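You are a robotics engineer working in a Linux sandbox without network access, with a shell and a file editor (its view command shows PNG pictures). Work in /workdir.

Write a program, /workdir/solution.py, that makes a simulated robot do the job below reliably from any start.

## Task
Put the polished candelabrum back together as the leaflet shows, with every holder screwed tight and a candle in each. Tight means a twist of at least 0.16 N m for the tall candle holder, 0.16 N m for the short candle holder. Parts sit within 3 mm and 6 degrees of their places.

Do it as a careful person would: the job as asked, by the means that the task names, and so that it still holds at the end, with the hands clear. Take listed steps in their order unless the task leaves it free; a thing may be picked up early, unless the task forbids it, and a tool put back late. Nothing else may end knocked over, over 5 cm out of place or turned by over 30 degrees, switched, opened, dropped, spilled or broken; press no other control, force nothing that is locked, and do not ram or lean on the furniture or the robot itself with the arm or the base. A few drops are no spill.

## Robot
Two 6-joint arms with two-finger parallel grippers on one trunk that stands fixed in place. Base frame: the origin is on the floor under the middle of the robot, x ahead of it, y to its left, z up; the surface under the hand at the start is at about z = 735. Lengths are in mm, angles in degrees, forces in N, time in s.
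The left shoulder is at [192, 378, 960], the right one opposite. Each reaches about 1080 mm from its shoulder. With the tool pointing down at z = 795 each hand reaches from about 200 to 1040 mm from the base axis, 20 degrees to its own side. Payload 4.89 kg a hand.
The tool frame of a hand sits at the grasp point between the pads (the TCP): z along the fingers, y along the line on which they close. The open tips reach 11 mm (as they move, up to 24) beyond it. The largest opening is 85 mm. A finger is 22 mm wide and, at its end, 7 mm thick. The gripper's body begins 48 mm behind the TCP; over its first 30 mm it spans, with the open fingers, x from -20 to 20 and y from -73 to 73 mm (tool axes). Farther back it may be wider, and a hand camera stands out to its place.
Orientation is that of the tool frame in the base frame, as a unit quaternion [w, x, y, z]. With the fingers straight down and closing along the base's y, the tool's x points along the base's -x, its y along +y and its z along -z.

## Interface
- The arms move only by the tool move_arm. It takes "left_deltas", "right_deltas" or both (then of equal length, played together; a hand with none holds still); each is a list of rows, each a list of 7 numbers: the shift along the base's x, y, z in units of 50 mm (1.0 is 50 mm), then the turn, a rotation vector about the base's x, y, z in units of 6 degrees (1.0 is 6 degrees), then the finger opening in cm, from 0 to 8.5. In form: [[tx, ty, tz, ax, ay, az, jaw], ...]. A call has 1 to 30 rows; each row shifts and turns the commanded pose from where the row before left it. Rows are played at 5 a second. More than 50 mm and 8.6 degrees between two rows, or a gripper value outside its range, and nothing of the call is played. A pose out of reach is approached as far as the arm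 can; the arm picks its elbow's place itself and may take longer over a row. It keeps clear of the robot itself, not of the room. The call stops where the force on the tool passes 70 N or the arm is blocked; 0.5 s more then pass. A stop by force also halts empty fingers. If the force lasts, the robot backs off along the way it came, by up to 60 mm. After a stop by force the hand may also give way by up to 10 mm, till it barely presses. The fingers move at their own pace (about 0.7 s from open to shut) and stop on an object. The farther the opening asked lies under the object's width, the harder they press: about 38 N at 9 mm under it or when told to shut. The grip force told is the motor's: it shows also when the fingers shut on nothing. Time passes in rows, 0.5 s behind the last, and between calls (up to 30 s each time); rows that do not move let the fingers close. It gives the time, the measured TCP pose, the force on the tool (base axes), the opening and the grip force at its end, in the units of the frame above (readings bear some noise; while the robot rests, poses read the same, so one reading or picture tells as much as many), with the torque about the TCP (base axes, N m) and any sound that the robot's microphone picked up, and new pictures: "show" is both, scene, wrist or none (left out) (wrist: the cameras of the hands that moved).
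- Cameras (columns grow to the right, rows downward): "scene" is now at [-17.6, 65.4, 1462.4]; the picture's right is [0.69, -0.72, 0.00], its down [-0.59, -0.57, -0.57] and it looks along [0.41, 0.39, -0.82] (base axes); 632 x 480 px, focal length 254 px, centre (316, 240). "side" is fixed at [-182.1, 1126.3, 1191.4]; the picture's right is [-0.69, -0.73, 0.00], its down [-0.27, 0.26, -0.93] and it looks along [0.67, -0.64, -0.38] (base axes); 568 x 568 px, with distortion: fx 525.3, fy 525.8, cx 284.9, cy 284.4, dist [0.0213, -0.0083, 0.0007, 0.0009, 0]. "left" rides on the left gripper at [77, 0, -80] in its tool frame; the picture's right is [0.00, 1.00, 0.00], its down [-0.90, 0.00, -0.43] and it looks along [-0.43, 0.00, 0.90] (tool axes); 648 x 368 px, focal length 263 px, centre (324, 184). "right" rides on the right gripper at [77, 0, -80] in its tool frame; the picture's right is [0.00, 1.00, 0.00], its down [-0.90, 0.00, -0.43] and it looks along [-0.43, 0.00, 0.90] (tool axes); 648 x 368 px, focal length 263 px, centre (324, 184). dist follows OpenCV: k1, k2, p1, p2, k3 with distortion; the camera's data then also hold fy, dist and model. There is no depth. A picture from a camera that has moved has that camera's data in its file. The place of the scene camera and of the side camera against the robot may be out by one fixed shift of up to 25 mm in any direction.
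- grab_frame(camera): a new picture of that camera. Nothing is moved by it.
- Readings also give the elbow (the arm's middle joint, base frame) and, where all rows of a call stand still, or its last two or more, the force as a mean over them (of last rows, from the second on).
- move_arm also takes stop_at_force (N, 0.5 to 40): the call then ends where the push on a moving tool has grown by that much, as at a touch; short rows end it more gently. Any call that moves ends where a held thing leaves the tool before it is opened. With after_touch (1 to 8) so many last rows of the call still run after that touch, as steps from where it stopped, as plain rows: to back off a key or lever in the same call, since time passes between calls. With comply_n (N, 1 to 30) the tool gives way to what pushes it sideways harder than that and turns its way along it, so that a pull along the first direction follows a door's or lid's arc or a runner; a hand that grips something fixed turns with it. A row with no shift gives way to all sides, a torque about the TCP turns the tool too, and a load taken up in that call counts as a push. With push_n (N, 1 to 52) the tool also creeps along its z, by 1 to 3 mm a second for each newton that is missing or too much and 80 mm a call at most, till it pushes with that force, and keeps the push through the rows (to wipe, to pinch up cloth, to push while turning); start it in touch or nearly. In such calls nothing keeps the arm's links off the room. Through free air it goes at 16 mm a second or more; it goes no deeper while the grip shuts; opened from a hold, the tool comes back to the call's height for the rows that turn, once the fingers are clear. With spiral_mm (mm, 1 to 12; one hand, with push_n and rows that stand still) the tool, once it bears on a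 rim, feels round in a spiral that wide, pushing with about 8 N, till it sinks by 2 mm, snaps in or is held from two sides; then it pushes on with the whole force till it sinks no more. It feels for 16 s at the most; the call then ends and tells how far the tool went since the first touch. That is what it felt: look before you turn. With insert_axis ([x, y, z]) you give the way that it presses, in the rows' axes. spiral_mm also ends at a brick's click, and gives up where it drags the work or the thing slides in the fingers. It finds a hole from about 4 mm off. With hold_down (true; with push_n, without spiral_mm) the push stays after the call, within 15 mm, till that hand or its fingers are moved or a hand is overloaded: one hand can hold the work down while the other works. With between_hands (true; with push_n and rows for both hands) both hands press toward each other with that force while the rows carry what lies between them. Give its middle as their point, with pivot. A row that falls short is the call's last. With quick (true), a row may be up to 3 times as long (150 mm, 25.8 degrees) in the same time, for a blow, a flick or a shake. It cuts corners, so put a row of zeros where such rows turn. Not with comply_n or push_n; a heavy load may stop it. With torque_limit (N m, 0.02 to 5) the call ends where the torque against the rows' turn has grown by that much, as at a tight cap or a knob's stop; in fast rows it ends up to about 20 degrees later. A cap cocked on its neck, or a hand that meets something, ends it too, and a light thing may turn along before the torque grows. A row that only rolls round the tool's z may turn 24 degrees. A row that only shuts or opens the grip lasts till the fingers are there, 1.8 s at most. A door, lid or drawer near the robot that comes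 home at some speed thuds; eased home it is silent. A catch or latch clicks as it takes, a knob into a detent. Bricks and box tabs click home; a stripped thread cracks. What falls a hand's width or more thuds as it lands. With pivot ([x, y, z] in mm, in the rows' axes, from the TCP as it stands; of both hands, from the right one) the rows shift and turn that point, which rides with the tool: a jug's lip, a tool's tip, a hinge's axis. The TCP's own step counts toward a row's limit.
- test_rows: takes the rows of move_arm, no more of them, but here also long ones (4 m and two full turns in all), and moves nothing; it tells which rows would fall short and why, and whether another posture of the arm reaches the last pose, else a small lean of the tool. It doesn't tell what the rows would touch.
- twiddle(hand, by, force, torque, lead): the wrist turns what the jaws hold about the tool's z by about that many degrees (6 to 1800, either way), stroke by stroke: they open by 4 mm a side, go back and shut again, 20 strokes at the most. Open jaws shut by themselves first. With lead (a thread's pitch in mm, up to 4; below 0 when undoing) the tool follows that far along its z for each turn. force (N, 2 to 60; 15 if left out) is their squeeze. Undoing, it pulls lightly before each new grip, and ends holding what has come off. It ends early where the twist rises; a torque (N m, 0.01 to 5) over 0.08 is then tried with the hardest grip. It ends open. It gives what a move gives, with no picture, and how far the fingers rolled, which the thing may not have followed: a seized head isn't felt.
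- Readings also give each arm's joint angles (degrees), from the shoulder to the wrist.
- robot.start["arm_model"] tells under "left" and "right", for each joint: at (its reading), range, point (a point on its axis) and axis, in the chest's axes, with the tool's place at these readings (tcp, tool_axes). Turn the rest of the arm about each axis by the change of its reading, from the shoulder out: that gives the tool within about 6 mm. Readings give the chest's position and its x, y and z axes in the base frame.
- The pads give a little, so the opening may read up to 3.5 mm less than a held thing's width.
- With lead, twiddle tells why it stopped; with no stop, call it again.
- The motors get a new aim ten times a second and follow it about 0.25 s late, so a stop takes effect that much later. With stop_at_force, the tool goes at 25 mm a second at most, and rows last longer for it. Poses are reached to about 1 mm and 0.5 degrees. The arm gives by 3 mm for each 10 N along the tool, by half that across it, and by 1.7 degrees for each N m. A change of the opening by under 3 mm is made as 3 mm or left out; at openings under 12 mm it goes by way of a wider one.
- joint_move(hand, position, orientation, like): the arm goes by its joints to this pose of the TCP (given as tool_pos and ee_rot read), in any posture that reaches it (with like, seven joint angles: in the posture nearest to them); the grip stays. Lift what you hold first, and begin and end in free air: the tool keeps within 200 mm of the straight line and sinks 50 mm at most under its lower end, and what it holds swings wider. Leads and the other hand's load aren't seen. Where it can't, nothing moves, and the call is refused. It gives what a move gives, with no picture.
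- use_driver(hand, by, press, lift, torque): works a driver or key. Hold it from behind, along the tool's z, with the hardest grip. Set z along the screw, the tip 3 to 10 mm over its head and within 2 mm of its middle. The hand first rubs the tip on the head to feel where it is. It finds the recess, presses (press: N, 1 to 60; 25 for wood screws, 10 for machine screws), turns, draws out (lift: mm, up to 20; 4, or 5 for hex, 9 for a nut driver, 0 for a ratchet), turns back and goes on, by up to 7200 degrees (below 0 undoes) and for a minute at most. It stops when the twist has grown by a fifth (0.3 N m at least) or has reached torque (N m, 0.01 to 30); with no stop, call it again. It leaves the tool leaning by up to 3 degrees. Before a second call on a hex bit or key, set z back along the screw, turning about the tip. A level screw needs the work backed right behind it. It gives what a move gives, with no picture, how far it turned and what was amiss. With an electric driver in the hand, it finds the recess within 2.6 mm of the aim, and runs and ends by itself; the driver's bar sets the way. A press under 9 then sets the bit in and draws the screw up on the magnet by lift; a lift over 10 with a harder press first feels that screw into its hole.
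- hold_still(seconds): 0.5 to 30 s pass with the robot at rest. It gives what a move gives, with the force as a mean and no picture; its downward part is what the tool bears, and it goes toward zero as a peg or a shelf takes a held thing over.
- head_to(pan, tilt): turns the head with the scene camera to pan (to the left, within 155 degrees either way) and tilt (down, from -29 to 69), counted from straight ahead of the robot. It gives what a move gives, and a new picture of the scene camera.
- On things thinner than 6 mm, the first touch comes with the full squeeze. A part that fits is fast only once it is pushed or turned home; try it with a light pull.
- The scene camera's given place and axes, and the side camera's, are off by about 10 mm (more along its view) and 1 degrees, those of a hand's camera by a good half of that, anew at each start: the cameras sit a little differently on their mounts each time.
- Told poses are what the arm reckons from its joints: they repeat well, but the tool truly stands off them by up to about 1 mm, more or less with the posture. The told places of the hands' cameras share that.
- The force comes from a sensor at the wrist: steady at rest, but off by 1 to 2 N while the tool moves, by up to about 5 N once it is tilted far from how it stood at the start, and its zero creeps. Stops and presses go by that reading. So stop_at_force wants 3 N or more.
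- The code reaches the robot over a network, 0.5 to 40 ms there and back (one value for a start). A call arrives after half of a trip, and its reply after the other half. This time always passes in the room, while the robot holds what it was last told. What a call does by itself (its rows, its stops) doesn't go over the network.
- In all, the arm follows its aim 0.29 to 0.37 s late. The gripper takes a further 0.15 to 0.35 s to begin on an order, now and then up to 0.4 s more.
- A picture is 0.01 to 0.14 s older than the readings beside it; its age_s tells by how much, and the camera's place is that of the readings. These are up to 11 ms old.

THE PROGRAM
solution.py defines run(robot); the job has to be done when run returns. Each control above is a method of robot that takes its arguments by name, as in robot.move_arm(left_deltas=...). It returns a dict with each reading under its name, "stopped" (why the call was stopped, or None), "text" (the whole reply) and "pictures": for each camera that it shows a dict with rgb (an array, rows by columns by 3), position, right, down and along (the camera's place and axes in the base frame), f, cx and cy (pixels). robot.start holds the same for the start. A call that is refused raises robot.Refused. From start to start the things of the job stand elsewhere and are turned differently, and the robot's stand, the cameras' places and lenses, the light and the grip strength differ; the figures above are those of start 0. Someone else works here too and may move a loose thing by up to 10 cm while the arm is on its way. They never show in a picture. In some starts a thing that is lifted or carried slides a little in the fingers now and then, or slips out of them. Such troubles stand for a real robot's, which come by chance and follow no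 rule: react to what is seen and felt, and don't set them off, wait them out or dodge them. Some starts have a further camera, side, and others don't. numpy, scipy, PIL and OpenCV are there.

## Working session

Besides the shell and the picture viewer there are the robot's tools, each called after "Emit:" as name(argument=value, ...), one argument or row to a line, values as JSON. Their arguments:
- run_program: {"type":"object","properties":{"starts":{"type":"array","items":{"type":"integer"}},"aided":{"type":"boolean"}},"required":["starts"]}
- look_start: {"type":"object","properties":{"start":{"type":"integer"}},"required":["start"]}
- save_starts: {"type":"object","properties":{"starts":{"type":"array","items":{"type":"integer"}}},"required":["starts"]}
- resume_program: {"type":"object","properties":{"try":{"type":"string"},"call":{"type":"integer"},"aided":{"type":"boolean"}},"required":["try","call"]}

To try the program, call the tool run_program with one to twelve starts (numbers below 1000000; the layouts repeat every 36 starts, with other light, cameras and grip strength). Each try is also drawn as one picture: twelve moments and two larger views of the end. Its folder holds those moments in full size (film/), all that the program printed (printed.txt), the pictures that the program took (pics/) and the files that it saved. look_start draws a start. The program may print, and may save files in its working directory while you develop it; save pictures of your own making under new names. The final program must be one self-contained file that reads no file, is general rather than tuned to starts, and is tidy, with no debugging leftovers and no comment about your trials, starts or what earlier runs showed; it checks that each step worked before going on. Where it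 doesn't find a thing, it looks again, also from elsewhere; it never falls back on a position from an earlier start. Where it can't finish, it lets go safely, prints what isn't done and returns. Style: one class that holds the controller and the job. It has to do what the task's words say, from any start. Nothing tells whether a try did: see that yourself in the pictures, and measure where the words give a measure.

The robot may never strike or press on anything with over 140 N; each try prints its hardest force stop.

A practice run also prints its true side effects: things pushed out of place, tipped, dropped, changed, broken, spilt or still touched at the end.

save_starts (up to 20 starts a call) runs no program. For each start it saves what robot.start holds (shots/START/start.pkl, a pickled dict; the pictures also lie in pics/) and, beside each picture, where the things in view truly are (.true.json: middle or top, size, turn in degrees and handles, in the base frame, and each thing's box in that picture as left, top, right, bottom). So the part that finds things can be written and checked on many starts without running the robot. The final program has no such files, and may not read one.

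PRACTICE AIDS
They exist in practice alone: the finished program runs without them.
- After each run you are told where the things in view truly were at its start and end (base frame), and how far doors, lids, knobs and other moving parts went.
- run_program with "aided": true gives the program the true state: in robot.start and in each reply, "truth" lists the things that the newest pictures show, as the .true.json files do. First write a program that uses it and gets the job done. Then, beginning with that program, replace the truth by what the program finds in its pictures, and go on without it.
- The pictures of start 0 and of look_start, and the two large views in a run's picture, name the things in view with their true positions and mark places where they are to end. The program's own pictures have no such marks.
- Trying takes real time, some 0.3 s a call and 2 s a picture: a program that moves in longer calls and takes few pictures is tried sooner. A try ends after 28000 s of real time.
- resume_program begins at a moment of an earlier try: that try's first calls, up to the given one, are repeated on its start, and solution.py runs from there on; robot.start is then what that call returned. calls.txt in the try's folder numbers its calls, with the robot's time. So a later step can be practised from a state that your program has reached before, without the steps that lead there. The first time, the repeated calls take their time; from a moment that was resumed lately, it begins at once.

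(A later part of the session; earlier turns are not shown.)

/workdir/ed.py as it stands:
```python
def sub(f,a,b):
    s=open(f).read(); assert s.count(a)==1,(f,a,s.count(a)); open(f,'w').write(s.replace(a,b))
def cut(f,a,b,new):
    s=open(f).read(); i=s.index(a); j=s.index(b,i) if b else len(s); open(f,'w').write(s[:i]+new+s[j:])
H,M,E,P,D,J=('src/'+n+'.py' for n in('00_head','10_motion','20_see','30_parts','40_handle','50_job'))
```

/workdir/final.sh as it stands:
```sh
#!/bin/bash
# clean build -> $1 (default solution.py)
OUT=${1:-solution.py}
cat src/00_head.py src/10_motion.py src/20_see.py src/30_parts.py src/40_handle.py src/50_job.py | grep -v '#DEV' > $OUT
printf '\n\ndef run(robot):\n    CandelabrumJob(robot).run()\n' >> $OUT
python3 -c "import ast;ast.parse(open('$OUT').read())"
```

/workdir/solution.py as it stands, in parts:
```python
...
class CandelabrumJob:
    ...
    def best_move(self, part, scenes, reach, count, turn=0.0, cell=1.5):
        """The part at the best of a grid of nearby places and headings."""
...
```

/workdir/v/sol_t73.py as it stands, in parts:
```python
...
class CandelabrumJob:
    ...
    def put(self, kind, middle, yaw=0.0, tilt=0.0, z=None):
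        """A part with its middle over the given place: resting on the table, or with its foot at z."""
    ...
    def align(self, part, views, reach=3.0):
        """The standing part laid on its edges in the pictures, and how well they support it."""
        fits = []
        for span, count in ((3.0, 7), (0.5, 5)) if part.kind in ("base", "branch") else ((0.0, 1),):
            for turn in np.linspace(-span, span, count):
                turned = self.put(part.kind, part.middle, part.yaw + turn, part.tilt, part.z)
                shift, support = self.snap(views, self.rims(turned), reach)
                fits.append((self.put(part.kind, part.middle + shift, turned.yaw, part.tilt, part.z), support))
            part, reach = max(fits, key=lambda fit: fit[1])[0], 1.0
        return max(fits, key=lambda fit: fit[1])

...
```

```bash
cd /workdir; sed -n 19,68p runs/048_start3017/log.txt | cut -c1-150; grep -B7 -A6 "fell short" runs/048_start3038/log.txt | cut -c1-170; sed -n '408,414p' runs/048_start3038/calls.txt | cut -c1-200
```

```text
[163 #72 p29] inspect collar [168. -35. 753.] t 17 y 45 d [-1.1 -1.1  2.3] g 146 247 m 0.24 err [-1.1 -2.4  3.3] t30
[169 #75 p30]   still collar 0.18 0.18
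[169 #75 p30] exact collar [168. -35. 753.] t 17 y 45 d [0. 0. 0.] g 146 247 m 0.24 err [-1.1 -2.4  3.3] t30
[174 #78 p30] pick collar right [ -0. -15.] bite 6.0 open 52.3 cost 38 w 31.7 28.9 [-0.1 -0.5  1. ]
STOPPED #79 stopped in row 5 (right hand): the held thing left the tool; the commanded pose is now the measured one
[175 #79 p30] TROUBLE the collar slipped out or got caught
    persist>fit>choose>shift>pick
[175 #79 p30] ===== collar None
[178 #81 p30] search 1 ['collar']
[206 #96 p37] stock missing [] base [-27   1 814] t0 8903 | candle [  98 -280  793] t0 932 | candle [  99 -100  793] t0 894 | candle [  99 -340  793] 
[225 #101 p39] inspect collar [168. -32. 752.] t 112 y 174 d [-1.8  3.7  1.1] g 174 96 m 0.41 err [-0.4  1.   1.8] t45
[225 #101 p39] search 2 ['collar']
[253 #116 p46]   near candle [  98. -280.  793.] 0.21
[253 #116 p46] stock missing ['collar'] base [-27   1 814] t0 8903 | candle [  98 -280  793] t0 932 | candle [  99 -100  793] t0 894 | candle [  99 -3
[265 #120 p48] inspect short holder [-33. 290. 758.] t 87 y -152 d [ 0.3 -1.7  0. ] g 638 634 m 0.73 err [ 0.1 -1.4 -0.1] t87
[272 #124 p50] inspect short holder [  0.  95. 758.] t 87 y -114 d [ 1.  -1.5  0. ] g 671 667 m 0.75 no truth
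[288 #129 p52] inspect tall holder [ 173. -112.  753.] t 94 y -4 d [-0.5  0.2  0.5] g 787 787 m 0.75 err [-0.1 -0.6  0.5] t93
[304 #134 p54] inspect short holder [-117.  336.  758.] t 87 y 144 d [1.9 0.4 0. ] g 638 634 m 0.72 err [-0.8 -0.6 -0.1] t87
[312 #138 p56] inspect short holder [-26. 233. 758.] t 87 y -3 d [0.2 0.9 0. ] g 728 724 m 0.83 err [-0.  -0.8 -0.1] t87
[312 #138 p56] search 3 ['collar']
[348 #154 p63] stock missing ['collar'] base [-27   1 814] t0 8903 | candle [  98 -280  793] t0 932 | candle [  99 -100  793] t0 894 | candle [  99 -3
[357 #158 p65] inspect short holder [-117.  337.  758.] t 87 y 145 d [0.3 0.5 0. ] g 638 633 m 0.72 err [-0.6 -0.1 -0.1] t87
[366 #162 p67] inspect short holder [-34. 291. 758.] t 87 y -151 d [-0.3  0.7  0. ] g 641 636 m 0.74 err [-0.1 -0.8 -0.1] t87
[374 #166 p69] inspect short holder [  0.  95. 758.] t 87 y -114 d [ 0. -0.  0.] g 674 669 m 0.76 no truth
[382 #170 p71] inspect short holder [-26. 233. 758.] t 87 y -3 d [0. 0. 0.] g 724 720 m 0.82 err [-0.  -0.8 -0.1] t87
[397 #175 p73] inspect tall holder [ 173. -112.  753.] t 94 y -4 d [0.3 0.2 0. ] g 770 770 m 0.73 err [ 0.2 -0.4  0.5] t93
[397 #175 p73] search 4 ['collar']
[427 #190 p80]   near candle [  99. -340.  793.] 0.0
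[427 #190 p80] stock missing ['collar'] base [-27   1 814] t0 8903 | candle [  98 -280  793] t0 932 | candle [  99 -100  793] t0 894 | candle [  99 -3
[438 #194 p82] inspect short holder [-117.  336.  758.] t 87 y 145 d [-0.5  0.   0. ] g 630 626 m 0.72 err [-1.1 -0.1 -0.1] t87
[448 #198 p84] inspect short holder [-33. 291. 758.] t 87 y -152 d [ 0.1 -0.   0. ] g 671 666 m 0.76 err [ 0.  -0.8 -0.1] t87
[455 #202 p86] inspect short holder [  0.  95. 758.] t 87 y -114 d [0. 0. 0.] g 676 672 m 0.76 no truth
[463 #206 p88] inspect short holder [-25. 233. 758.] t 87 y -3 d [0.3 0.  0. ] g 732 728 m 0.84 err [ 0.2 -0.8 -0.1] t87
[478 #211 p90] inspect tall holder [ 173. -112.  753.] t 94 y -4 d [-0.5  0.   0. ] g 781 781 m 0.74 err [-0.3 -0.4  0.5] t93
[478 #211 p90] search 5 ['collar']
[507 #226 p97] stock missing ['collar'] base [-27   1 814] t0 8903 | candle [  98 -280  793] t0 932 | candle [  99 -100  793] t0 894 | candle [  99 -3
[517 #230 p99] inspect short holder [-117.  337.  758.] t 87 y 145 d [0.5 0.3 0. ] g 626 622 m 0.71 err [-0.6  0.1 -0.1] t87
[526 #234 p101] inspect short holder [-33. 291. 758.] t 87 y -152 d [0.3 0.  0. ] g 645 640 m 0.74 err [ 0.3 -0.8 -0.1] t87
[534 #238 p103] inspect short holder [  0.  95. 758.] t 87 y -114 d [-0.3  0.   0. ] g 674 669 m 0.75 no truth
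[542 #242 p105] inspect short holder [-26. 234. 758.] t 87 y -1 d [-0.2  0.3  0. ] g 727 722 m 0.83 err [ 0.  -0.5 -0.1] t87
[557 #247 p107] inspect tall holder [ 173. -112.  753.] t 94 y -4 d [ 0.2 -0.3  0. ] g 781 781 m 0.74 err [-0.1 -0.7  0.5] t93
[557 #247 p107] TROUBLE no collar is to be found
    persist>fit>choose>look_for
[557 #247 p107] ===== collar None
[557 #247 p107] search 6 ['collar']
[585 #262 p114] stock missing [] base [-27   1 814] t0 8903 | candle [  98 -280  793] t0 932 | candle [  99 -100  793] t0 894 | candle [  99 -340  793
[605 #267 p116] inspect collar [171. -32. 751.] t 46 y -28 d [ 0.1 -0.4  0.1] g 185 425 m 0.58 err [ 1.5 -1.5  1. ] t45
[611 #270 p117]   still collar 0.58 0.58
[611 #270 p117] exact collar [171. -32. 751.] t 46 y -28 d [0. 0. 0.] g 185 425 m 0.58 err [ 1.5 -1.5  1. ] t45
[616 #273 p117] pick collar right [-73. -15.] bite 6.0 open 52.3 cost 39 w 34.7 29.5 [-0.  -0.2  0.1]
[1031 #403 p111]   pressed 4.3
[1034 #405 p111]   pull 3.8 0.1
[1097 #406 p111]   twiddle None 910.0 dz -1.0 45.2
[1144 #407 p111]   twiddle the twist at the wrist rose to the torque asked for 462.0 dz -1.2 45.6
[1146 #409 p111]   twist 0.01 0.22 [-0.1  0.1  0.  -1.6  0. ]
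[1149 #411 p111] placed short holder [-118.    1.  893.] t 0 y 0 d [0. 0. 0.] g 0 0 m 0.0 err [  0.4  -0.2 -33. ] t1
[1149 #411 p111] ===== short holder 2
[1152 #412 p111] TROUBLE the left hand fell short
    persist>fit>choose>inspect>close_views>look>look_from><genexpr>>travel
[1152 #412 p111] ===== short holder 2
[1160 #416 p113] inspect short holder [-134.  245.  758.] t 87 y 60 d [-0.9 -0.2  0. ] g 754 749 m 0.88 err [-1.  -0.3 -0.1] t87
[1167 #419 p114]   still short holder 0.8 0.8
[1167 #419 p114] exact short holder [-134.  245.  758.] t 87 y 60 d [0. 0. 0.] g 754 749 m 0.88 err [-1.  -0.3 -0.1] t87
[1172 #422 p114] pick short holder left [ 60. -45.] bite 8.5 open 48.5 cost 45 w 29.6 21.0 [-0.3  0.2  0.3]
408 1145.5 s move_arm
409 1146.3 s move_arm
410 1147.5 s move_arm
411 1149.3 s move_arm
412 1152.3 s move_arm
413 1156.5 s move_arm
414 1156.6 s grab_frame
```

```bash
cd /workdir; python3 - <<'E'
from ed import *
sub(P,'''                turned = self.put(part.kind, part.middle, part.yaw + turn, part.tilt, part.z)
''','''                turned = self.put(part.kind, part.middle, part.yaw + turn, part.tilt, part.foot[2])
''')
sub(P,'''fits.append((self.put(part.kind, part.middle + shift, turned.yaw, part.tilt, part.z), support))''','''fits.append((self.put(part.kind, part.middle + shift, turned.yaw, part.tilt, turned.z), support))''')
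E
grep -n "def match_near" -A8 src/40_handle.py; grep -n "\.align(\|\.z ==\|\.z is\|fit\.z\|part\.z" src/*.py | cut -c1-170
```

```text
68:    def match_near(self, part, views, reach):
69-        """How well the part matches the pictures at the best place within reach, from -1 to 1."""
70-        scenes = self.nearest_scenes(self.scenes(views, part.kind, self.others(part)), part.middle, 3)
71-        match = self.best_move(part, scenes, reach, 2 * int(np.ceil(reach / 3.0)) + 1, cell=2.0).match
72-        if reach == 9.0 and match < 0.3: self.note('  near', part.kind, self.in_mat_axes(part.middle).round(), round(match, 2))  #DEV
73-        return match
74-
75-    def still_there(self, part, views):
76-        self.note('  still', part.kind, round(self.match_near(part, views, 2.0), 2), round(self.match_near(part, views, 15.0), 2))  #DEV
src/30_parts.py:184:        moved = self.put(part.kind, part.middle + shifts[column], part.yaw + turns[row], part.tilt, part.z)
src/30_parts.py:231:        return part.z is None and part.kind not in ("base", "branch") and inside.min() < margin and inside.max() > -margin
src/30_parts.py:318:            best_of_pose = {(fit.tilt, fit.z): fit for fit in rough[::-1]}.values()
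src/30_parts.py:398:                         for part in self.of_kind("pan") if part.z == MAT_Z + PEG_HEIGHT]
src/40_handle.py:193:        exact = self.align(part, part.views + [view])[0] if part.tilt == 0 and KINDS[part.kind].rims else part
src/50_job.py:40:                found, support = self.align(base, self.close_views(base.foot + 60.0 * UP, 215.0, hands), 8.0)
src/50_job.py:171:        self.note('  sits' if len(views) == 1 else '  sits2', part.kind, round(self.ivory_share(part, views) if part.kind == "candle" else self.align(pa
src/50_job.py:174:        return self.align(part, views, reach)[1] > 0.17
```

```bash
cd /workdir; python3 - <<'E'
from ed import *
cut(D,"        match = self.best_move(part, scenes, reach, 2 * int","\n    def still_there","        return self.best_move(part, scenes, reach, 2 * int(np.ceil(reach / 3.0)) + 1, cell=2.0).match\n")
E
./final.sh && python3 lint.py; cp solution.py final_v3.py; diff final_v2.py final_v3.py; grep -n "open(\|truth\|pickle\|DEV" solution.py; python3 -c "print([n%36 for n in range(4104,4116)])"
```

```text
fields never read []
max line 124 over 130: 0
[]
['print(f"Stopped: {trouble}.")', 'print("Not done: " + ", ".join(undone) + "." if undone else "The candelabrum is put together.")']
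101a102
> ASIDES = (0.0, 4.0, 7.0)
1147c1148
<                 turned = self.put(part.kind, part.middle, part.yaw + turn, part.tilt, part.z)
---
>                 turned = self.put(part.kind, part.middle, part.yaw + turn, part.tilt, part.foot[2])
1149c1150
<                 fits.append((self.put(part.kind, part.middle + shift, turned.yaw, part.tilt, part.z), support))
---
>                 fits.append((self.put(part.kind, part.middle + shift, turned.yaw, part.tilt, turned.z), support))
1334,1335c1335
<         match = self.best_move(part, scenes, reach, 2 * int(np.ceil(reach / 3.0)) + 1, cell=2.0).match
<         return match
---
>         return self.best_move(part, scenes, reach, 2 * int(np.ceil(reach / 3.0)) + 1, cell=2.0).match
1384c1384
<         """The workable ways to take a part, the easiest first; failing all others, those with a short approach.
---
>         """The workable ways to take a part, the easiest first.
1385a1386
>         Failing all others, the approach is short and tilted fingers may meet the part with their lower side.
1398c1399
<         bites = {0.0: 0.0} if flush else BITES
---
>         bites, asides = ({0.0: 0.0}, (FINGER_HALF,)) if flush else (BITES, ASIDES if cramped else (0.0,))
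1400c1401
<         for hand, (spare, wide_cost), bite in itertools.product(self.calibrated, SPARES.items(), bites):
---
>         for hand, (spare, wide_cost), bite, aside in itertools.product(self.calibrated, SPARES.items(), bites, asides):
1404,1405c1405
<             if flush:
<                 poses[:, :3] += 3.0 * UP - FINGER_HALF * np.sign(poses[:, 4:]) * self.tool_axes(poses)[:, :, 0]
---
>             poses[:, :3] += 3.0 * flush * UP - aside * np.sign(poses[:, 4:]) * self.tool_axes(poses)[:, :, 0]
1407c1407,1408
<             costs = self.strain(hand, poses, gaps) + wide_cost + bites[bite] + 150.0 * self.failures(poses)
---
>             costs = (self.strain(hand, poses, gaps) + wide_cost + bites[bite] + 150.0 * self.failures(poses)
>                      + (60.0 + 3.0 * aside) * cramped)
1409c1410
<                                       opening=width + spare, rise=rise, retreat=retreat, cost=cost + 60.0 * cramped)
---
>                                       opening=width + spare, rise=rise, retreat=retreat, cost=cost)
[0, 1, 2, 3, 4, 5, 6, 7, 8, 9, 10, 11]
```

Emit:
run_program(
  starts=[4104,4105,4106,4107,4108,4109,4110,4111,4112,4113,4114,4115],
)

```text
start 4104: the program ran to its end; ended at 1709 s after 555 calls; force stops 0; side effects: none; picture: runs/049_start4104/film.png
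truly, at the start (base frame, mm): fluted column middle [310.0, 513.0, 772.0], turned -16.0 degrees; round collar middle [312.0, 369.0, 753.0], turned 10.0 degrees; candelabrum branch middle [495.0, 722.0, 766.0], turned -45.0 degrees; drip pan middle [335.0, 262.0, 758.0], turned -90.0 degrees; drip pan middle [335.0, 177.0, 758.0], turned -90.0 degrees; drip pan middle [420.0, 262.0, 758.0], turned -90.0 degrees; drip pan middle [420.0, 177.0, 758.0], turned -90.0 degrees; ivory candle middle [550.0, 347.0, 793.0], turned -90.0 degrees; ivory candle middle [550.0, 287.0, 793.0], turned -90.0 degrees; ivory candle middle [550.0, 227.0, 793.0], turned -90.0 degrees; ivory candle middle [550.0, 167.0, 793.0], turned -90.0 degrees; ivory candle middle [550.0, 107.0, 793.0], turned -90.0 degrees; tall candle holder middle [669.0, 240.0, 749.0], turned 140.0 degrees; short candle holder middle [335.0, 637.0, 762.0], turned 0.0 degrees; short candle holder middle [304.0, 839.0, 758.0], turned -170.0 degrees; short candle holder middle [335.0, 787.0, 762.0], turned 0.0 degrees
truly, at the end (base frame, mm): fluted column middle [425.0, 447.0, 802.0], turned -21.0 degrees; round collar middle [426.0, 448.0, 841.0], turned 10.0 degrees; candelabrum branch middle [426.0, 447.0, 858.0], turned 0.0 degrees; drip pan middle [427.0, 539.0, 876.0], turned -60.0 degrees; drip pan middle [425.0, 355.0, 876.0], turned -91.0 degrees; drip pan middle [517.0, 447.0, 876.0], turned -75.0 degrees; drip pan middle [333.0, 448.0, 876.0], turned -45.0 degrees; ivory candle middle [518.0, 447.0, 940.0], turned -90.0 degrees; ivory candle middle [426.0, 539.0, 940.0], turned -59.0 degrees; ivory candle middle [334.0, 448.0, 940.0], turned -45.0 degrees; ivory candle middle [425.0, 356.0, 940.0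], turned -75.0 degrees; ivory candle middle [425.0, 447.0, 955.0], turned -60.0 degrees; tall candle holder middle [425.0, 448.0, 901.0], turned 32.0 degrees; short candle holder middle [518.0, 447.0, 893.0], turned -18.0 degrees; short candle holder middle [334.0, 448.0, 893.0], turned 156.0 degrees; short candle holder middle [426.0, 539.0, 893.0], turned -34.0 degrees
The candelabrum is put together.

start 4105: the program ran to its end; ended at 1696 s after 523 calls; force stops 0; side effects: none; picture: runs/049_start4105/film.png
truly, at the start (base frame, mm): fluted column middle [691.0, -73.0, 772.0], turned 75.0 degrees; round collar middle [863.0, -12.0, 753.0], turned -29.0 degrees; candelabrum branch middle [1002.0, 161.0, 766.0], turned -90.0 degrees; drip pan middle [564.0, -52.0, 758.0], turned -135.0 degrees; drip pan middle [503.0, -112.0, 758.0], turned -135.0 degrees; drip pan middle [624.0, -112.0, 758.0], turned -135.0 degrees; drip pan middle [564.0, -172.0, 758.0], turned -135.0 degrees; ivory candle middle [776.0, -144.0, 793.0], turned -135.0 degrees; ivory candle middle [733.0, -186.0, 793.0], turned -135.0 degrees; ivory candle middle [691.0, -228.0, 793.0], turned -135.0 degrees; ivory candle middle [648.0, -271.0, 793.0], turned -135.0 degrees; ivory candle middle [606.0, -313.0, 793.0], turned -135.0 degrees; tall candle holder middle [735.0, 172.0, 756.0], turned -141.0 degrees; short candle holder middle [829.0, 214.0, 762.0], turned -45.0 degrees; short candle holder middle [882.0, 267.0, 762.0], turned -45.0 degrees; short candle holder middle [947.0, 374.0, 758.0], turned 34.0 degrees
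truly, at the end (base frame, mm): fluted column middle [760.0, 19.0, 802.0], turned 74.0 degrees; round collar middle [760.0, 18.0, 841.0], turned -14.0 degrees; candelabrum branch middle [760.0, 19.0, 858.0], turned -46.0 degrees; drip pan middle [696.0, 85.0, 876.0], turned -136.0 degrees; drip pan middle [824.0, -46.0, 876.0], turned -136.0 degrees; drip pan middle [826.0, 83.0, 876.0], turned -137.0 degrees; drip pan middle [695.0, -45.0, 876.0], turned -136.0 degrees; ivory candle middle [827.0, 83.0, 940.0], turned -135.0 degrees; ivory candle middle [695.0, 85.0, 940.0], turned -135.0 degrees; ivory candle middle [693.0, -45.0, 940.0], turned -135.0 degrees; ivory candle middle [824.0, -48.0, 940.0], turned -135.0 degrees; ivory candle middle [760.0, 18.0, 955.0], turned -134.0 degrees; tall candle holder middle [760.0, 19.0, 901.0], turned 38.0 degrees; short candle holder middle [826.0, 83.0, 893.0], turned -95.0 degrees; short candle holder middle [696.0, 85.0, 893.0], turned -77.0 degrees; short candle holder middle [694.0, -45.0, 893.0], turned -167.0 degrees
The candelabrum is put together.

start 4106: the program ran to its end; ended at 1998 s after 638 calls; force stops 0; side effects: none; picture: runs/049_start4106/film.png
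truly, at the start (base frame, mm): fluted column middle [675.0, 14.0, 772.0], turned -166.0 degrees; round collar middle [862.0, -157.0, 753.0], turned -87.0 degrees; candelabrum branch middle [1015.0, -14.0, 766.0], turned -48.0 degrees; drip pan middle [564.0, -122.0, 758.0], turned -135.0 degrees; drip pan middle [504.0, -182.0, 758.0], turned -135.0 degrees; drip pan middle [624.0, -182.0, 758.0], turned -135.0 degrees; drip pan middle [564.0, -242.0, 758.0], turned -135.0 degrees; ivory candle middle [776.0, -214.0, 793.0], turned -135.0 degrees; ivory candle middle [733.0, -256.0, 793.0], turned -135.0 degrees; ivory candle middle [691.0, -299.0, 793.0], turned -135.0 degrees; ivory candle middle [649.0, -341.0, 793.0], turned -135.0 degrees; ivory candle middle [606.0, -384.0, 793.0], turned -135.0 degrees; tall candle holder middle [622.0, -292.0, 757.0], turned 14.0 degrees; short candle holder middle [875.0, 167.0, 758.0], turned 140.0 degrees; short candle holder middle [876.0, 239.0, 758.0], turned 44.0 degrees; short candle holder middle [872.0, 85.0, 758.0], turned 167.0 degrees
truly, at the end (base frame, mm): fluted column middle [758.0, -54.0, 802.0], turned -169.0 degrees; round collar middle [758.0, -54.0, 841.0], turned -89.0 degrees; candelabrum branch middle [757.0, -55.0, 858.0], turned -47.0 degrees; drip pan middle [694.0, 12.0, 876.0], turned -137.0 degrees; drip pan middle [820.0, -121.0, 876.0], turned -136.0 degrees; drip pan middle [824.0, 7.0, 876.0], turned -137.0 degrees; drip pan middle [691.0, -117.0, 876.0], turned -136.0 degrees; ivory candle middle [825.0, 9.0, 940.0], turned -135.0 degrees; ivory candle middle [694.0, 12.0, 940.0], turned -134.0 degrees; ivory candle middle [691.0, -118.0, 940.0], turned -135.0 degrees; ivory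 candle middle [821.0, -123.0, 940.0], turned -134.0 degrees; ivory candle middle [757.0, -55.0, 955.0], turned -135.0 degrees; tall candle holder middle [757.0, -55.0, 901.0], turned 47.0 degrees; short candle holder middle [824.0, 8.0, 893.0], turned 82.0 degrees; short candle holder middle [694.0, 12.0, 893.0], turned 51.0 degrees; short candle holder middle [820.0, -122.0, 893.0], turned 73.0 degrees
The candelabrum is put together.

start 4107: the program ran to its end; ended at 1812 s after 553 calls; force stops 0; side effects: none; picture: runs/049_start4107/film.png
truly, at the start (base frame, mm): fluted column middle [626.0, 141.0, 772.0], turned 90.0 degrees; round collar middle [628.0, -293.0, 753.0], turned 85.0 degrees; candelabrum branch middle [909.0, 146.0, 766.0], turned 144.0 degrees; drip pan middle [457.0, -87.0, 758.0], turned -135.0 degrees; drip pan middle [397.0, -147.0, 758.0], turned -135.0 degrees; drip pan middle [518.0, -147.0, 758.0], turned -135.0 degrees; drip pan middle [457.0, -207.0, 758.0], turned -135.0 degrees; ivory candle middle [670.0, -179.0, 793.0], turned -135.0 degrees; ivory candle middle [627.0, -221.0, 793.0], turned -135.0 degrees; ivory candle middle [585.0, -264.0, 793.0], turned -135.0 degrees; ivory candle middle [542.0, -306.0, 793.0], turned -135.0 degrees; ivory candle middle [500.0, -349.0, 793.0], turned -135.0 degrees; tall candle holder middle [801.0, -202.0, 749.0], turned 50.0 degrees; short candle holder middle [763.0, 62.0, 758.0], turned 37.0 degrees; short candle holder middle [776.0, 231.0, 762.0], turned -45.0 degrees; short candle holder middle [780.0, 330.0, 754.0], turned 148.0 degrees
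truly, at the end (base frame, mm): fluted column middle [653.0, -18.0, 802.0], turned 89.0 degrees; round collar middle [654.0, -18.0, 841.0], turned 100.0 degrees; candelabrum branch middle [653.0, -19.0, 858.0], turned 135.0 degrees; drip pan middle [588.0, 47.0, 876.0], turned -135.0 degrees; drip pan middle [718.0, -83.0, 876.0], turned -135.0 degrees; drip pan middle [719.0, 46.0, 876.0], turned -135.0 degrees; drip pan middle [589.0, -84.0, 876.0], turned -135.0 degrees; ivory candle middle [719.0, 47.0, 940.0], turned -135.0 degrees; ivory candle middle [588.0, 46.0, 940.0], turned -135.0 degrees; ivory candle middle [589.0, -84.0, 940.0], turned -135.0 degrees; ivory candle middle [719.0, -84.0, 940.0], turned -135.0 degrees; ivory candle middle [653.0, -19.0, 955.0], turned -135.0 degrees; tall candle holder middle [653.0, -19.0, 901.0], turned -133.0 degrees; short candle holder middle [718.0, 47.0, 893.0], turned 113.0 degrees; short candle holder middle [588.0, 46.0, 893.0], turned -78.0 degrees; short candle holder middle [719.0, -84.0, 893.0], turned 123.0 degrees
The candelabrum is put together.

start 4108: the program ran to its end; ended at 1930 s after 617 calls; force stops 0; side effects: none; picture: runs/049_start4108/film.png
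truly, at the start (base frame, mm): fluted column middle [858.0, 57.0, 772.0], turned 3.0 degrees; round collar middle [730.0, 50.0, 753.0], turned -90.0 degrees; candelabrum branch middle [1080.0, 120.0, 766.0], turned 37.0 degrees; drip pan middle [599.0, -87.0, 758.0], turned -135.0 degrees; drip pan middle [539.0, -147.0, 758.0], turned -135.0 degrees; drip pan middle [659.0, -147.0, 758.0], turned -135.0 degrees; drip pan middle [599.0, -207.0, 758.0], turned -135.0 degrees; ivory candle middle [811.0, -179.0, 793.0], turned -135.0 degrees; ivory candle middle [769.0, -221.0, 793.0], turned -135.0 degrees; ivory candle middle [726.0, -264.0, 793.0], turned -135.0 degrees; ivory candle middle [684.0, -306.0, 793.0], turned -135.0 degrees; ivory candle middle [641.0, -349.0, 793.0], turned -135.0 degrees; tall candle holder middle [757.0, 148.0, 752.0], turned 144.0 degrees; short candle holder middle [833.0, 148.0, 758.0], turned 130.0 degrees; short candle holder middle [935.0, 192.0, 758.0], turned 155.0 degrees; short candle holder middle [921.0, 283.0, 758.0], turned 115.0 degrees
truly, at the end (base frame, mm): fluted column middle [793.0, -19.0, 802.0], turned 5.0 degrees; round collar middle [792.0, -19.0, 841.0], turned -91.0 degrees; candelabrum branch middle [792.0, -19.0, 858.0], turned 45.0 degrees; drip pan middle [727.0, 46.0, 876.0], turned -135.0 degrees; drip pan middle [857.0, -84.0, 876.0], turned -135.0 degrees; drip pan middle [857.0, 46.0, 876.0], turned -135.0 degrees; drip pan middle [726.0, -84.0, 876.0], turned -135.0 degrees; ivory candle middle [857.0, 46.0, 940.0], turned -135.0 degrees; ivory candle middle [727.0, 45.0, 940.0], turned -135.0 degrees; ivory candle middle [727.0, -85.0, 940.0], turned -135.0 degrees; ivory candle middle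 [857.0, -84.0, 940.0], turned -135.0 degrees; ivory candle middle [793.0, -19.0, 955.0], turned -135.0 degrees; tall candle holder middle [793.0, -19.0, 901.0], turned 26.0 degrees; short candle holder middle [857.0, 46.0, 893.0], turned 43.0 degrees; short candle holder middle [727.0, -84.0, 893.0], turned 43.0 degrees; short candle holder middle [727.0, 46.0, 893.0], turned 43.0 degrees
The candelabrum is put together.

start 4109: the program ran to its end; ended at 1734 s after 562 calls; force stops 0; side effects: none; picture: runs/049_start4109/film.png
truly, at the start (base frame, mm): fluted column middle [564.0, 11.0, 772.0], turned 80.0 degrees; round collar middle [920.0, -220.0, 745.0], turned 63.0 degrees; candelabrum branch middle [824.0, 207.0, 766.0], turned 104.0 degrees; drip pan middle [585.0, -238.0, 758.0], turned -90.0 degrees; drip pan middle [585.0, -323.0, 758.0], turned -90.0 degrees; drip pan middle [670.0, -238.0, 758.0], turned -90.0 degrees; drip pan middle [670.0, -323.0, 758.0], turned -90.0 degrees; ivory candle middle [800.0, -153.0, 793.0], turned -90.0 degrees; ivory candle middle [800.0, -213.0, 793.0], turned -90.0 degrees; ivory candle middle [800.0, -273.0, 793.0], turned -90.0 degrees; ivory candle middle [800.0, -333.0, 793.0], turned -90.0 degrees; ivory candle middle [800.0, -393.0, 793.0], turned -90.0 degrees; tall candle holder middle [586.0, -153.0, 757.0], turned -123.0 degrees; short candle holder middle [624.0, 99.0, 758.0], turned 81.0 degrees; short candle holder middle [637.0, 254.0, 758.0], turned 151.0 degrees; short candle holder middle [583.0, 332.0, 758.0], turned -121.0 degrees
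truly, at the end (base frame, mm): fluted column middle [675.0, -52.0, 802.0], turned 79.0 degrees; round collar middle [675.0, -51.0, 841.0], turned 63.0 degrees; candelabrum branch middle [675.0, -52.0, 858.0], turned 89.0 degrees; drip pan middle [676.0, 41.0, 876.0], turned -106.0 degrees; drip pan middle [674.0, -143.0, 876.0], turned -91.0 degrees; drip pan middle [767.0, -52.0, 876.0], turned -91.0 degrees; drip pan middle [583.0, -50.0, 876.0], turned -91.0 degrees; ivory candle middle [767.0, -53.0, 940.0], turned -90.0 degrees; ivory candle middle [677.0, 40.0, 940.0], turned -75.0 degrees; ivory candle middle [583.0, -51.0, 940.0], turned -75.0 degrees; ivory candle middle [674.0, -143.0, 940.0], turned -90.0 degrees; ivory candle middle [675.0, -51.0, 955.0], turned -90.0 degrees; tall candle holder middle [675.0, -52.0, 901.0], turned 167.0 degrees; short candle holder middle [767.0, -53.0, 893.0], turned -42.0 degrees; short candle holder middle [583.0, -50.0, 893.0], turned 94.0 degrees; short candle holder middle [676.0, 40.0, 893.0], turned 19.0 degrees
The candelabrum is put together.

start 4110: the program ran to its end; ended at 1877 s after 587 calls; force stops 0; side effects: none; picture: runs/049_start4110/film.png
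truly, at the start (base frame, mm): fluted column middle [626.0, 2.0, 772.0], turned -120.0 degrees; round collar middle [658.0, 203.0, 745.0], turned -165.0 degrees; candelabrum branch middle [967.0, 196.0, 766.0], turned -90.0 degrees; drip pan middle [528.0, -16.0, 758.0], turned -135.0 degrees; drip pan middle [468.0, -76.0, 758.0], turned -135.0 degrees; drip pan middle [588.0, -76.0, 758.0], turned -135.0 degrees; drip pan middle [528.0, -136.0, 758.0], turned -135.0 degrees; ivory candle middle [740.0, -108.0, 793.0], turned -135.0 degrees; ivory candle middle [698.0, -151.0, 793.0], turned -135.0 degrees; ivory candle middle [655.0, -193.0, 793.0], turned -135.0 degrees; ivory candle middle [613.0, -235.0, 793.0], turned -135.0 degrees; ivory candle middle [571.0, -278.0, 793.0], turned -135.0 degrees; tall candle holder middle [666.0, -66.0, 757.0], turned 139.0 degrees; short candle holder middle [759.0, 271.0, 758.0], turned -178.0 degrees; short candle holder middle [823.0, 329.0, 758.0], turned 117.0 degrees; short candle holder middle [899.0, 355.0, 762.0], turned -45.0 degrees
truly, at the end (base frame, mm): fluted column middle [722.0, 52.0, 802.0], turned -120.0 degrees; round collar middle [722.0, 51.0, 841.0], turned -165.0 degrees; candelabrum branch middle [722.0, 51.0, 858.0], turned -46.0 degrees; drip pan middle [658.0, 118.0, 876.0], turned -136.0 degrees; drip pan middle [786.0, -14.0, 876.0], turned -136.0 degrees; drip pan middle [787.0, 115.0, 876.0], turned -136.0 degrees; drip pan middle [655.0, -12.0, 876.0], turned -136.0 degrees; ivory candle middle [787.0, 115.0, 940.0], turned -134.0 degrees; ivory candle middle [658.0, 118.0, 940.0], turned -135.0 degrees; ivory candle middle [656.0, -12.0, 940.0], turned -135.0 degrees; ivory candle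 middle [785.0, -15.0, 940.0], turned -135.0 degrees; ivory candle middle [722.0, 52.0, 955.0], turned -135.0 degrees; tall candle holder middle [722.0, 51.0, 901.0], turned 104.0 degrees; short candle holder middle [656.0, -13.0, 893.0], turned 140.0 degrees; short candle holder middle [658.0, 117.0, 893.0], turned 110.0 degrees; short candle holder middle [788.0, 115.0, 893.0], turned -70.0 degrees
The candelabrum is put together.

start 4111: the program ran to its end; ended at 1918 s after 655 calls; force stops 0; side effects: none; picture: runs/049_start4111/film.png
truly, at the start (base frame, mm): fluted column middle [732.0, 297.0, 764.0], turned -170.0 degrees; round collar middle [771.0, 226.0, 745.0], turned 173.0 degrees; candelabrum branch middle [640.0, 580.0, 766.0], turned -128.0 degrees; drip pan middle [435.0, 162.0, 758.0], turned -90.0 degrees; drip pan middle [435.0, 77.0, 758.0], turned -90.0 degrees; drip pan middle [520.0, 162.0, 758.0], turned -90.0 degrees; drip pan middle [520.0, 77.0, 758.0], turned -90.0 degrees; ivory candle middle [650.0, 247.0, 793.0], turned -90.0 degrees; ivory candle middle [650.0, 187.0, 793.0], turned -90.0 degrees; ivory candle middle [650.0, 127.0, 793.0], turned -90.0 degrees; ivory candle middle [650.0, 67.0, 793.0], turned -90.0 degrees; ivory candle middle [650.0, 7.0, 793.0], turned -90.0 degrees; tall candle holder middle [730.0, 362.0, 752.0], turned -59.0 degrees; short candle holder middle [435.0, 537.0, 762.0], turned 0.0 degrees; short candle holder middle [441.0, 621.0, 758.0], turned -128.0 degrees; short candle holder middle [400.0, 725.0, 758.0], turned -175.0 degrees
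truly, at the end (base frame, mm): fluted column middle [525.0, 348.0, 802.0], turned -169.0 degrees; round collar middle [526.0, 347.0, 841.0], turned 173.0 degrees; candelabrum branch middle [525.0, 348.0, 858.0], turned -89.0 degrees; drip pan middle [524.0, 439.0, 876.0], turned -59.0 degrees; drip pan middle [527.0, 256.0, 876.0], turned -75.0 degrees; drip pan middle [618.0, 349.0, 876.0], turned -89.0 degrees; drip pan middle [433.0, 346.0, 876.0], turned -74.0 degrees; ivory candle middle [617.0, 349.0, 940.0], turned -90.0 degrees; ivory candle middle [525.0, 440.0, 940.0], turned -60.0 degrees; ivory candle middle [434.0, 347.0, 940.0], turned -75.0 degrees; ivory candle middle [526.0, 256.0, 940.0], turned -90.0 degrees; ivory candle middle [525.0, 347.0, 955.0], turned -60.0 degrees; tall candle holder middle [525.0, 347.0, 901.0], turned -60.0 degrees; short candle holder middle [617.0, 349.0, 893.0], turned -40.0 degrees; short candle holder middle [526.0, 256.0, 893.0], turned 158.0 degrees; short candle holder middle [524.0, 440.0, 893.0], turned 136.0 degrees
The candelabrum is put together.

start 4112: the program ran to its end; ended at 1818 s after 599 calls; force stops 0; side effects: none; picture: runs/049_start4112/film.png
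truly, at the start (base frame, mm): fluted column middle [359.0, 410.0, 772.0], turned -56.0 degrees; round collar middle [589.0, 377.0, 753.0], turned 15.0 degrees; candelabrum branch middle [548.0, 643.0, 766.0], turned -68.0 degrees; drip pan middle [385.0, 212.0, 758.0], turned -90.0 degrees; drip pan middle [385.0, 127.0, 758.0], turned -90.0 degrees; drip pan middle [470.0, 212.0, 758.0], turned -90.0 degrees; drip pan middle [470.0, 127.0, 758.0], turned -90.0 degrees; ivory candle middle [600.0, 297.0, 793.0], turned -90.0 degrees; ivory candle middle [600.0, 237.0, 793.0], turned -90.0 degrees; ivory candle middle [600.0, 177.0, 793.0], turned -90.0 degrees; ivory candle middle [600.0, 117.0, 793.0], turned -90.0 degrees; ivory candle middle [600.0, 57.0, 793.0], turned -90.0 degrees; tall candle holder middle [694.0, 293.0, 749.0], turned -172.0 degrees; short candle holder middle [357.0, 658.0, 758.0], turned -73.0 degrees; short candle holder middle [362.0, 524.0, 758.0], turned 136.0 degrees; short candle holder middle [345.0, 774.0, 758.0], turned -140.0 degrees
truly, at the end (base frame, mm): fluted column middle [476.0, 399.0, 802.0], turned -60.0 degrees; round collar middle [476.0, 399.0, 841.0], turned 16.0 degrees; candelabrum branch middle [476.0, 398.0, 858.0], turned -90.0 degrees; drip pan middle [476.0, 491.0, 876.0], turned -60.0 degrees; drip pan middle [476.0, 307.0, 876.0], turned -75.0 degrees; drip pan middle [568.0, 399.0, 876.0], turned -91.0 degrees; drip pan middle [384.0, 398.0, 876.0], turned -45.0 degrees; ivory candle middle [567.0, 398.0, 940.0], turned -90.0 degrees; ivory candle middle [475.0, 491.0, 940.0], turned -60.0 degrees; ivory candle middle [384.0, 399.0, 940.0], turned -60.0 degrees; ivory candle middle [476.0, 307.0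, 940.0], turned -90.0 degrees; ivory candle middle [475.0, 399.0, 955.0], turned -60.0 degrees; tall candle holder middle [476.0, 398.0, 901.0], turned -64.0 degrees; short candle holder middle [384.0, 398.0, 893.0], turned 115.0 degrees; short candle holder middle [568.0, 399.0, 893.0], turned 126.0 degrees; short candle holder middle [476.0, 490.0, 893.0], turned 89.0 degrees
The candelabrum is put together.

start 4113: the program ran to its end; ended at 1938 s after 604 calls; force stops 0; side effects: none; picture: runs/049_start4113/film.png
truly, at the start (base frame, mm): fluted column middle [610.0, 15.0, 772.0], turned 135.0 degrees; round collar middle [640.0, -78.0, 753.0], turned -148.0 degrees; candelabrum branch middle [1026.0, 87.0, 766.0], turned -35.0 degrees; drip pan middle [528.0, -87.0, 758.0], turned -135.0 degrees; drip pan middle [468.0, -147.0, 758.0], turned -135.0 degrees; drip pan middle [588.0, -147.0, 758.0], turned -135.0 degrees; drip pan middle [528.0, -207.0, 758.0], turned -135.0 degrees; ivory candle middle [740.0, -179.0, 793.0], turned -135.0 degrees; ivory candle middle [698.0, -221.0, 793.0], turned -135.0 degrees; ivory candle middle [655.0, -264.0, 793.0], turned -135.0 degrees; ivory candle middle [613.0, -306.0, 793.0], turned -135.0 degrees; ivory candle middle [571.0, -349.0, 793.0], turned -135.0 degrees; tall candle holder middle [499.0, -28.0, 753.0], turned 135.0 degrees; short candle holder middle [778.0, 189.0, 758.0], turned 126.0 degrees; short candle holder middle [846.0, 231.0, 762.0], turned -45.0 degrees; short candle holder middle [901.0, 309.0, 758.0], turned -117.0 degrees
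truly, at the end (base frame, mm): fluted column middle [723.0, -18.0, 802.0], turned 132.0 degrees; round collar middle [722.0, -18.0, 841.0], turned -144.0 degrees; candelabrum branch middle [722.0, -19.0, 858.0], turned -45.0 degrees; drip pan middle [657.0, 47.0, 876.0], turned -135.0 degrees; drip pan middle [787.0, -83.0, 876.0], turned -136.0 degrees; drip pan middle [788.0, 46.0, 876.0], turned -136.0 degrees; drip pan middle [657.0, -83.0, 876.0], turned -135.0 degrees; ivory candle middle [787.0, 46.0, 940.0], turned -134.0 degrees; ivory candle middle [657.0, 47.0, 940.0], turned -135.0 degrees; ivory candle middle [656.0, -83.0, 940.0], turned -134.0 degrees; ivory candle middle [787.0, -85.0, 940.0], turned -134.0 degrees; ivory candle middle [722.0, -18.0, 955.0], turned -135.0 degrees; tall candle holder middle [723.0, -19.0, 901.0], turned 123.0 degrees; short candle holder middle [787.0, -84.0, 893.0], turned 52.0 degrees; short candle holder middle [788.0, 46.0, 893.0], turned -79.0 degrees; short candle holder middle [657.0, -84.0, 893.0], turned 52.0 degrees
The candelabrum is put together.

start 4114: the program ran to its end; ended at 1975 s after 612 calls; force stops 0; side effects: none; picture: runs/049_start4114/film.png
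truly, at the start (base frame, mm): fluted column middle [671.0, -163.0, 772.0], turned 116.0 degrees; round collar middle [666.0, 127.0, 749.0], turned 48.0 degrees; candelabrum branch middle [970.0, 44.0, 766.0], turned 75.0 degrees; drip pan middle [528.0, -87.0, 758.0], turned -135.0 degrees; drip pan middle [468.0, -147.0, 758.0], turned -135.0 degrees; drip pan middle [588.0, -147.0, 758.0], turned -135.0 degrees; drip pan middle [528.0, -207.0, 758.0], turned -135.0 degrees; ivory candle middle [740.0, -179.0, 793.0], turned -135.0 degrees; ivory candle middle [698.0, -221.0, 793.0], turned -135.0 degrees; ivory candle middle [656.0, -263.0, 793.0], turned -135.0 degrees; ivory candle middle [613.0, -306.0, 793.0], turned -135.0 degrees; ivory candle middle [571.0, -348.0, 793.0], turned -135.0 degrees; tall candle holder middle [788.0, -147.0, 757.0], turned -24.0 degrees; short candle holder middle [754.0, 148.0, 758.0], turned -163.0 degrees; short candle holder middle [886.0, 201.0, 758.0], turned 26.0 degrees; short candle holder middle [879.0, 316.0, 758.0], turned -150.0 degrees
truly, at the end (base frame, mm): fluted column middle [724.0, -20.0, 802.0], turned 116.0 degrees; round collar middle [724.0, -19.0, 841.0], turned 49.0 degrees; candelabrum branch middle [723.0, -19.0, 858.0], turned 44.0 degrees; drip pan middle [659.0, 46.0, 876.0], turned -135.0 degrees; drip pan middle [787.0, -85.0, 876.0], turned -135.0 degrees; drip pan middle [788.0, 46.0, 876.0], turned -136.0 degrees; drip pan middle [657.0, -84.0, 876.0], turned -135.0 degrees; ivory candle middle [789.0, 46.0, 940.0], turned -135.0 degrees; ivory candle middle [659.0, 46.0, 940.0], turned -135.0 degrees; ivory candle middle [657.0, -84.0, 940.0], turned -135.0 degrees; ivory candle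 middle [787.0, -85.0, 940.0], turned -135.0 degrees; ivory candle middle [724.0, -19.0, 955.0], turned -135.0 degrees; tall candle holder middle [723.0, -19.0, 901.0], turned 29.0 degrees; short candle holder middle [789.0, 45.0, 893.0], turned 155.0 degrees; short candle holder middle [657.0, -83.0, 893.0], turned 34.0 degrees; short candle holder middle [787.0, -85.0, 893.0], turned 33.0 degrees
The candelabrum is put together.

start 4115: the program ran to its end; ended at 1854 s after 586 calls; force stops 0; side effects: none; picture: runs/049_start4115/film.png
truly, at the start (base frame, mm): fluted column middle [884.0, -41.0, 772.0], turned -47.0 degrees; round collar middle [629.0, 178.0, 745.0], turned -46.0 degrees; candelabrum branch middle [1032.0, 150.0, 766.0], turned 42.0 degrees; drip pan middle [528.0, -16.0, 758.0], turned -135.0 degrees; drip pan middle [468.0, -76.0, 758.0], turned -135.0 degrees; drip pan middle [588.0, -76.0, 758.0], turned -135.0 degrees; drip pan middle [528.0, -136.0, 758.0], turned -135.0 degrees; ivory candle middle [740.0, -108.0, 793.0], turned -135.0 degrees; ivory candle middle [698.0, -150.0, 793.0], turned -135.0 degrees; ivory candle middle [656.0, -193.0, 793.0], turned -135.0 degrees; ivory candle middle [613.0, -235.0, 793.0], turned -135.0 degrees; ivory candle middle [571.0, -278.0, 793.0], turned -135.0 degrees; tall candle holder middle [667.0, -51.0, 757.0], turned 171.0 degrees; short candle holder middle [752.0, 230.0, 758.0], turned 125.0 degrees; short candle holder middle [846.0, 302.0, 762.0], turned -45.0 degrees; short candle holder middle [899.0, 355.0, 762.0], turned -45.0 degrees
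truly, at the end (base frame, mm): fluted column middle [724.0, 52.0, 802.0], turned -46.0 degrees; round collar middle [724.0, 53.0, 841.0], turned -46.0 degrees; candelabrum branch middle [724.0, 53.0, 858.0], turned 45.0 degrees; drip pan middle [659.0, 119.0, 876.0], turned -134.0 degrees; drip pan middle [788.0, -12.0, 876.0], turned -134.0 degrees; drip pan middle [790.0, 117.0, 876.0], turned -135.0 degrees; drip pan middle [659.0, -11.0, 876.0], turned -134.0 degrees; ivory candle middle [789.0, 118.0, 940.0], turned -135.0 degrees; ivory candle middle [658.0, 118.0, 940.0], turned -135.0 degrees; ivory candle middle [658.0, -12.0, 940.0], turned -135.0 degrees; ivory candle middle [788.0, -13.0, 940.0], turned -143.0 degrees; ivory candle middle [723.0, 53.0, 955.0], turned -135.0 degrees; tall candle holder middle [724.0, 52.0, 901.0], turned 72.0 degrees; short candle holder middle [658.0, -12.0, 893.0], turned 38.0 degrees; short candle holder middle [789.0, 118.0, 893.0], turned -84.0 degrees; short candle holder middle [659.0, 118.0, 893.0], turned -89.0 degrees
The candelabrum is put together.
```

```bash
cd /workdir; cmp solution.py final_v3.py && cmp solution.py runs/049_start4104/solution.py && echo "solution.py is the file that ran"; ls runs/049_start4106; cat runs/049_start4106/printed.txt; head -5 runs/049_start4106/calls.txt; for d in runs/049_*; do echo $d calls $(wc -l < $d/calls.txt) twiddles $(grep -c twiddle $d/calls.txt) pictures $(grep -c grab_frame $d/calls.txt); done
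```

```text
solution.py is the file that ran
calls.txt
film
film.png
pics
printed.txt
solution.py
The candelabrum is put together.
1 0.1 s grab_frame
2 5.0 s move_arm
3 8.6 s move_arm
4 8.6 s grab_frame
5 15.3 s move_arm
runs/049_start4104 calls 555 twiddles 10 pictures 137
runs/049_start4105 calls 523 twiddles 10 pictures 129
runs/049_start4106 calls 638 twiddles 10 pictures 148
runs/049_start4107 calls 553 twiddles 10 pictures 137
runs/049_start4108 calls 617 twiddles 10 pictures 147
runs/049_start4109 calls 562 twiddles 11 pictures 138
runs/049_start4110 calls 587 twiddles 10 pictures 138
runs/049_start4111 calls 655 twiddles 10 pictures 172
runs/049_start4112 calls 599 twiddles 10 pictures 146
runs/049_start4113 calls 604 twiddles 10 pictures 149
runs/049_start4114 calls 612 twiddles 10 pictures 146
runs/049_start4115 calls 586 twiddles 11 pictures 147
```

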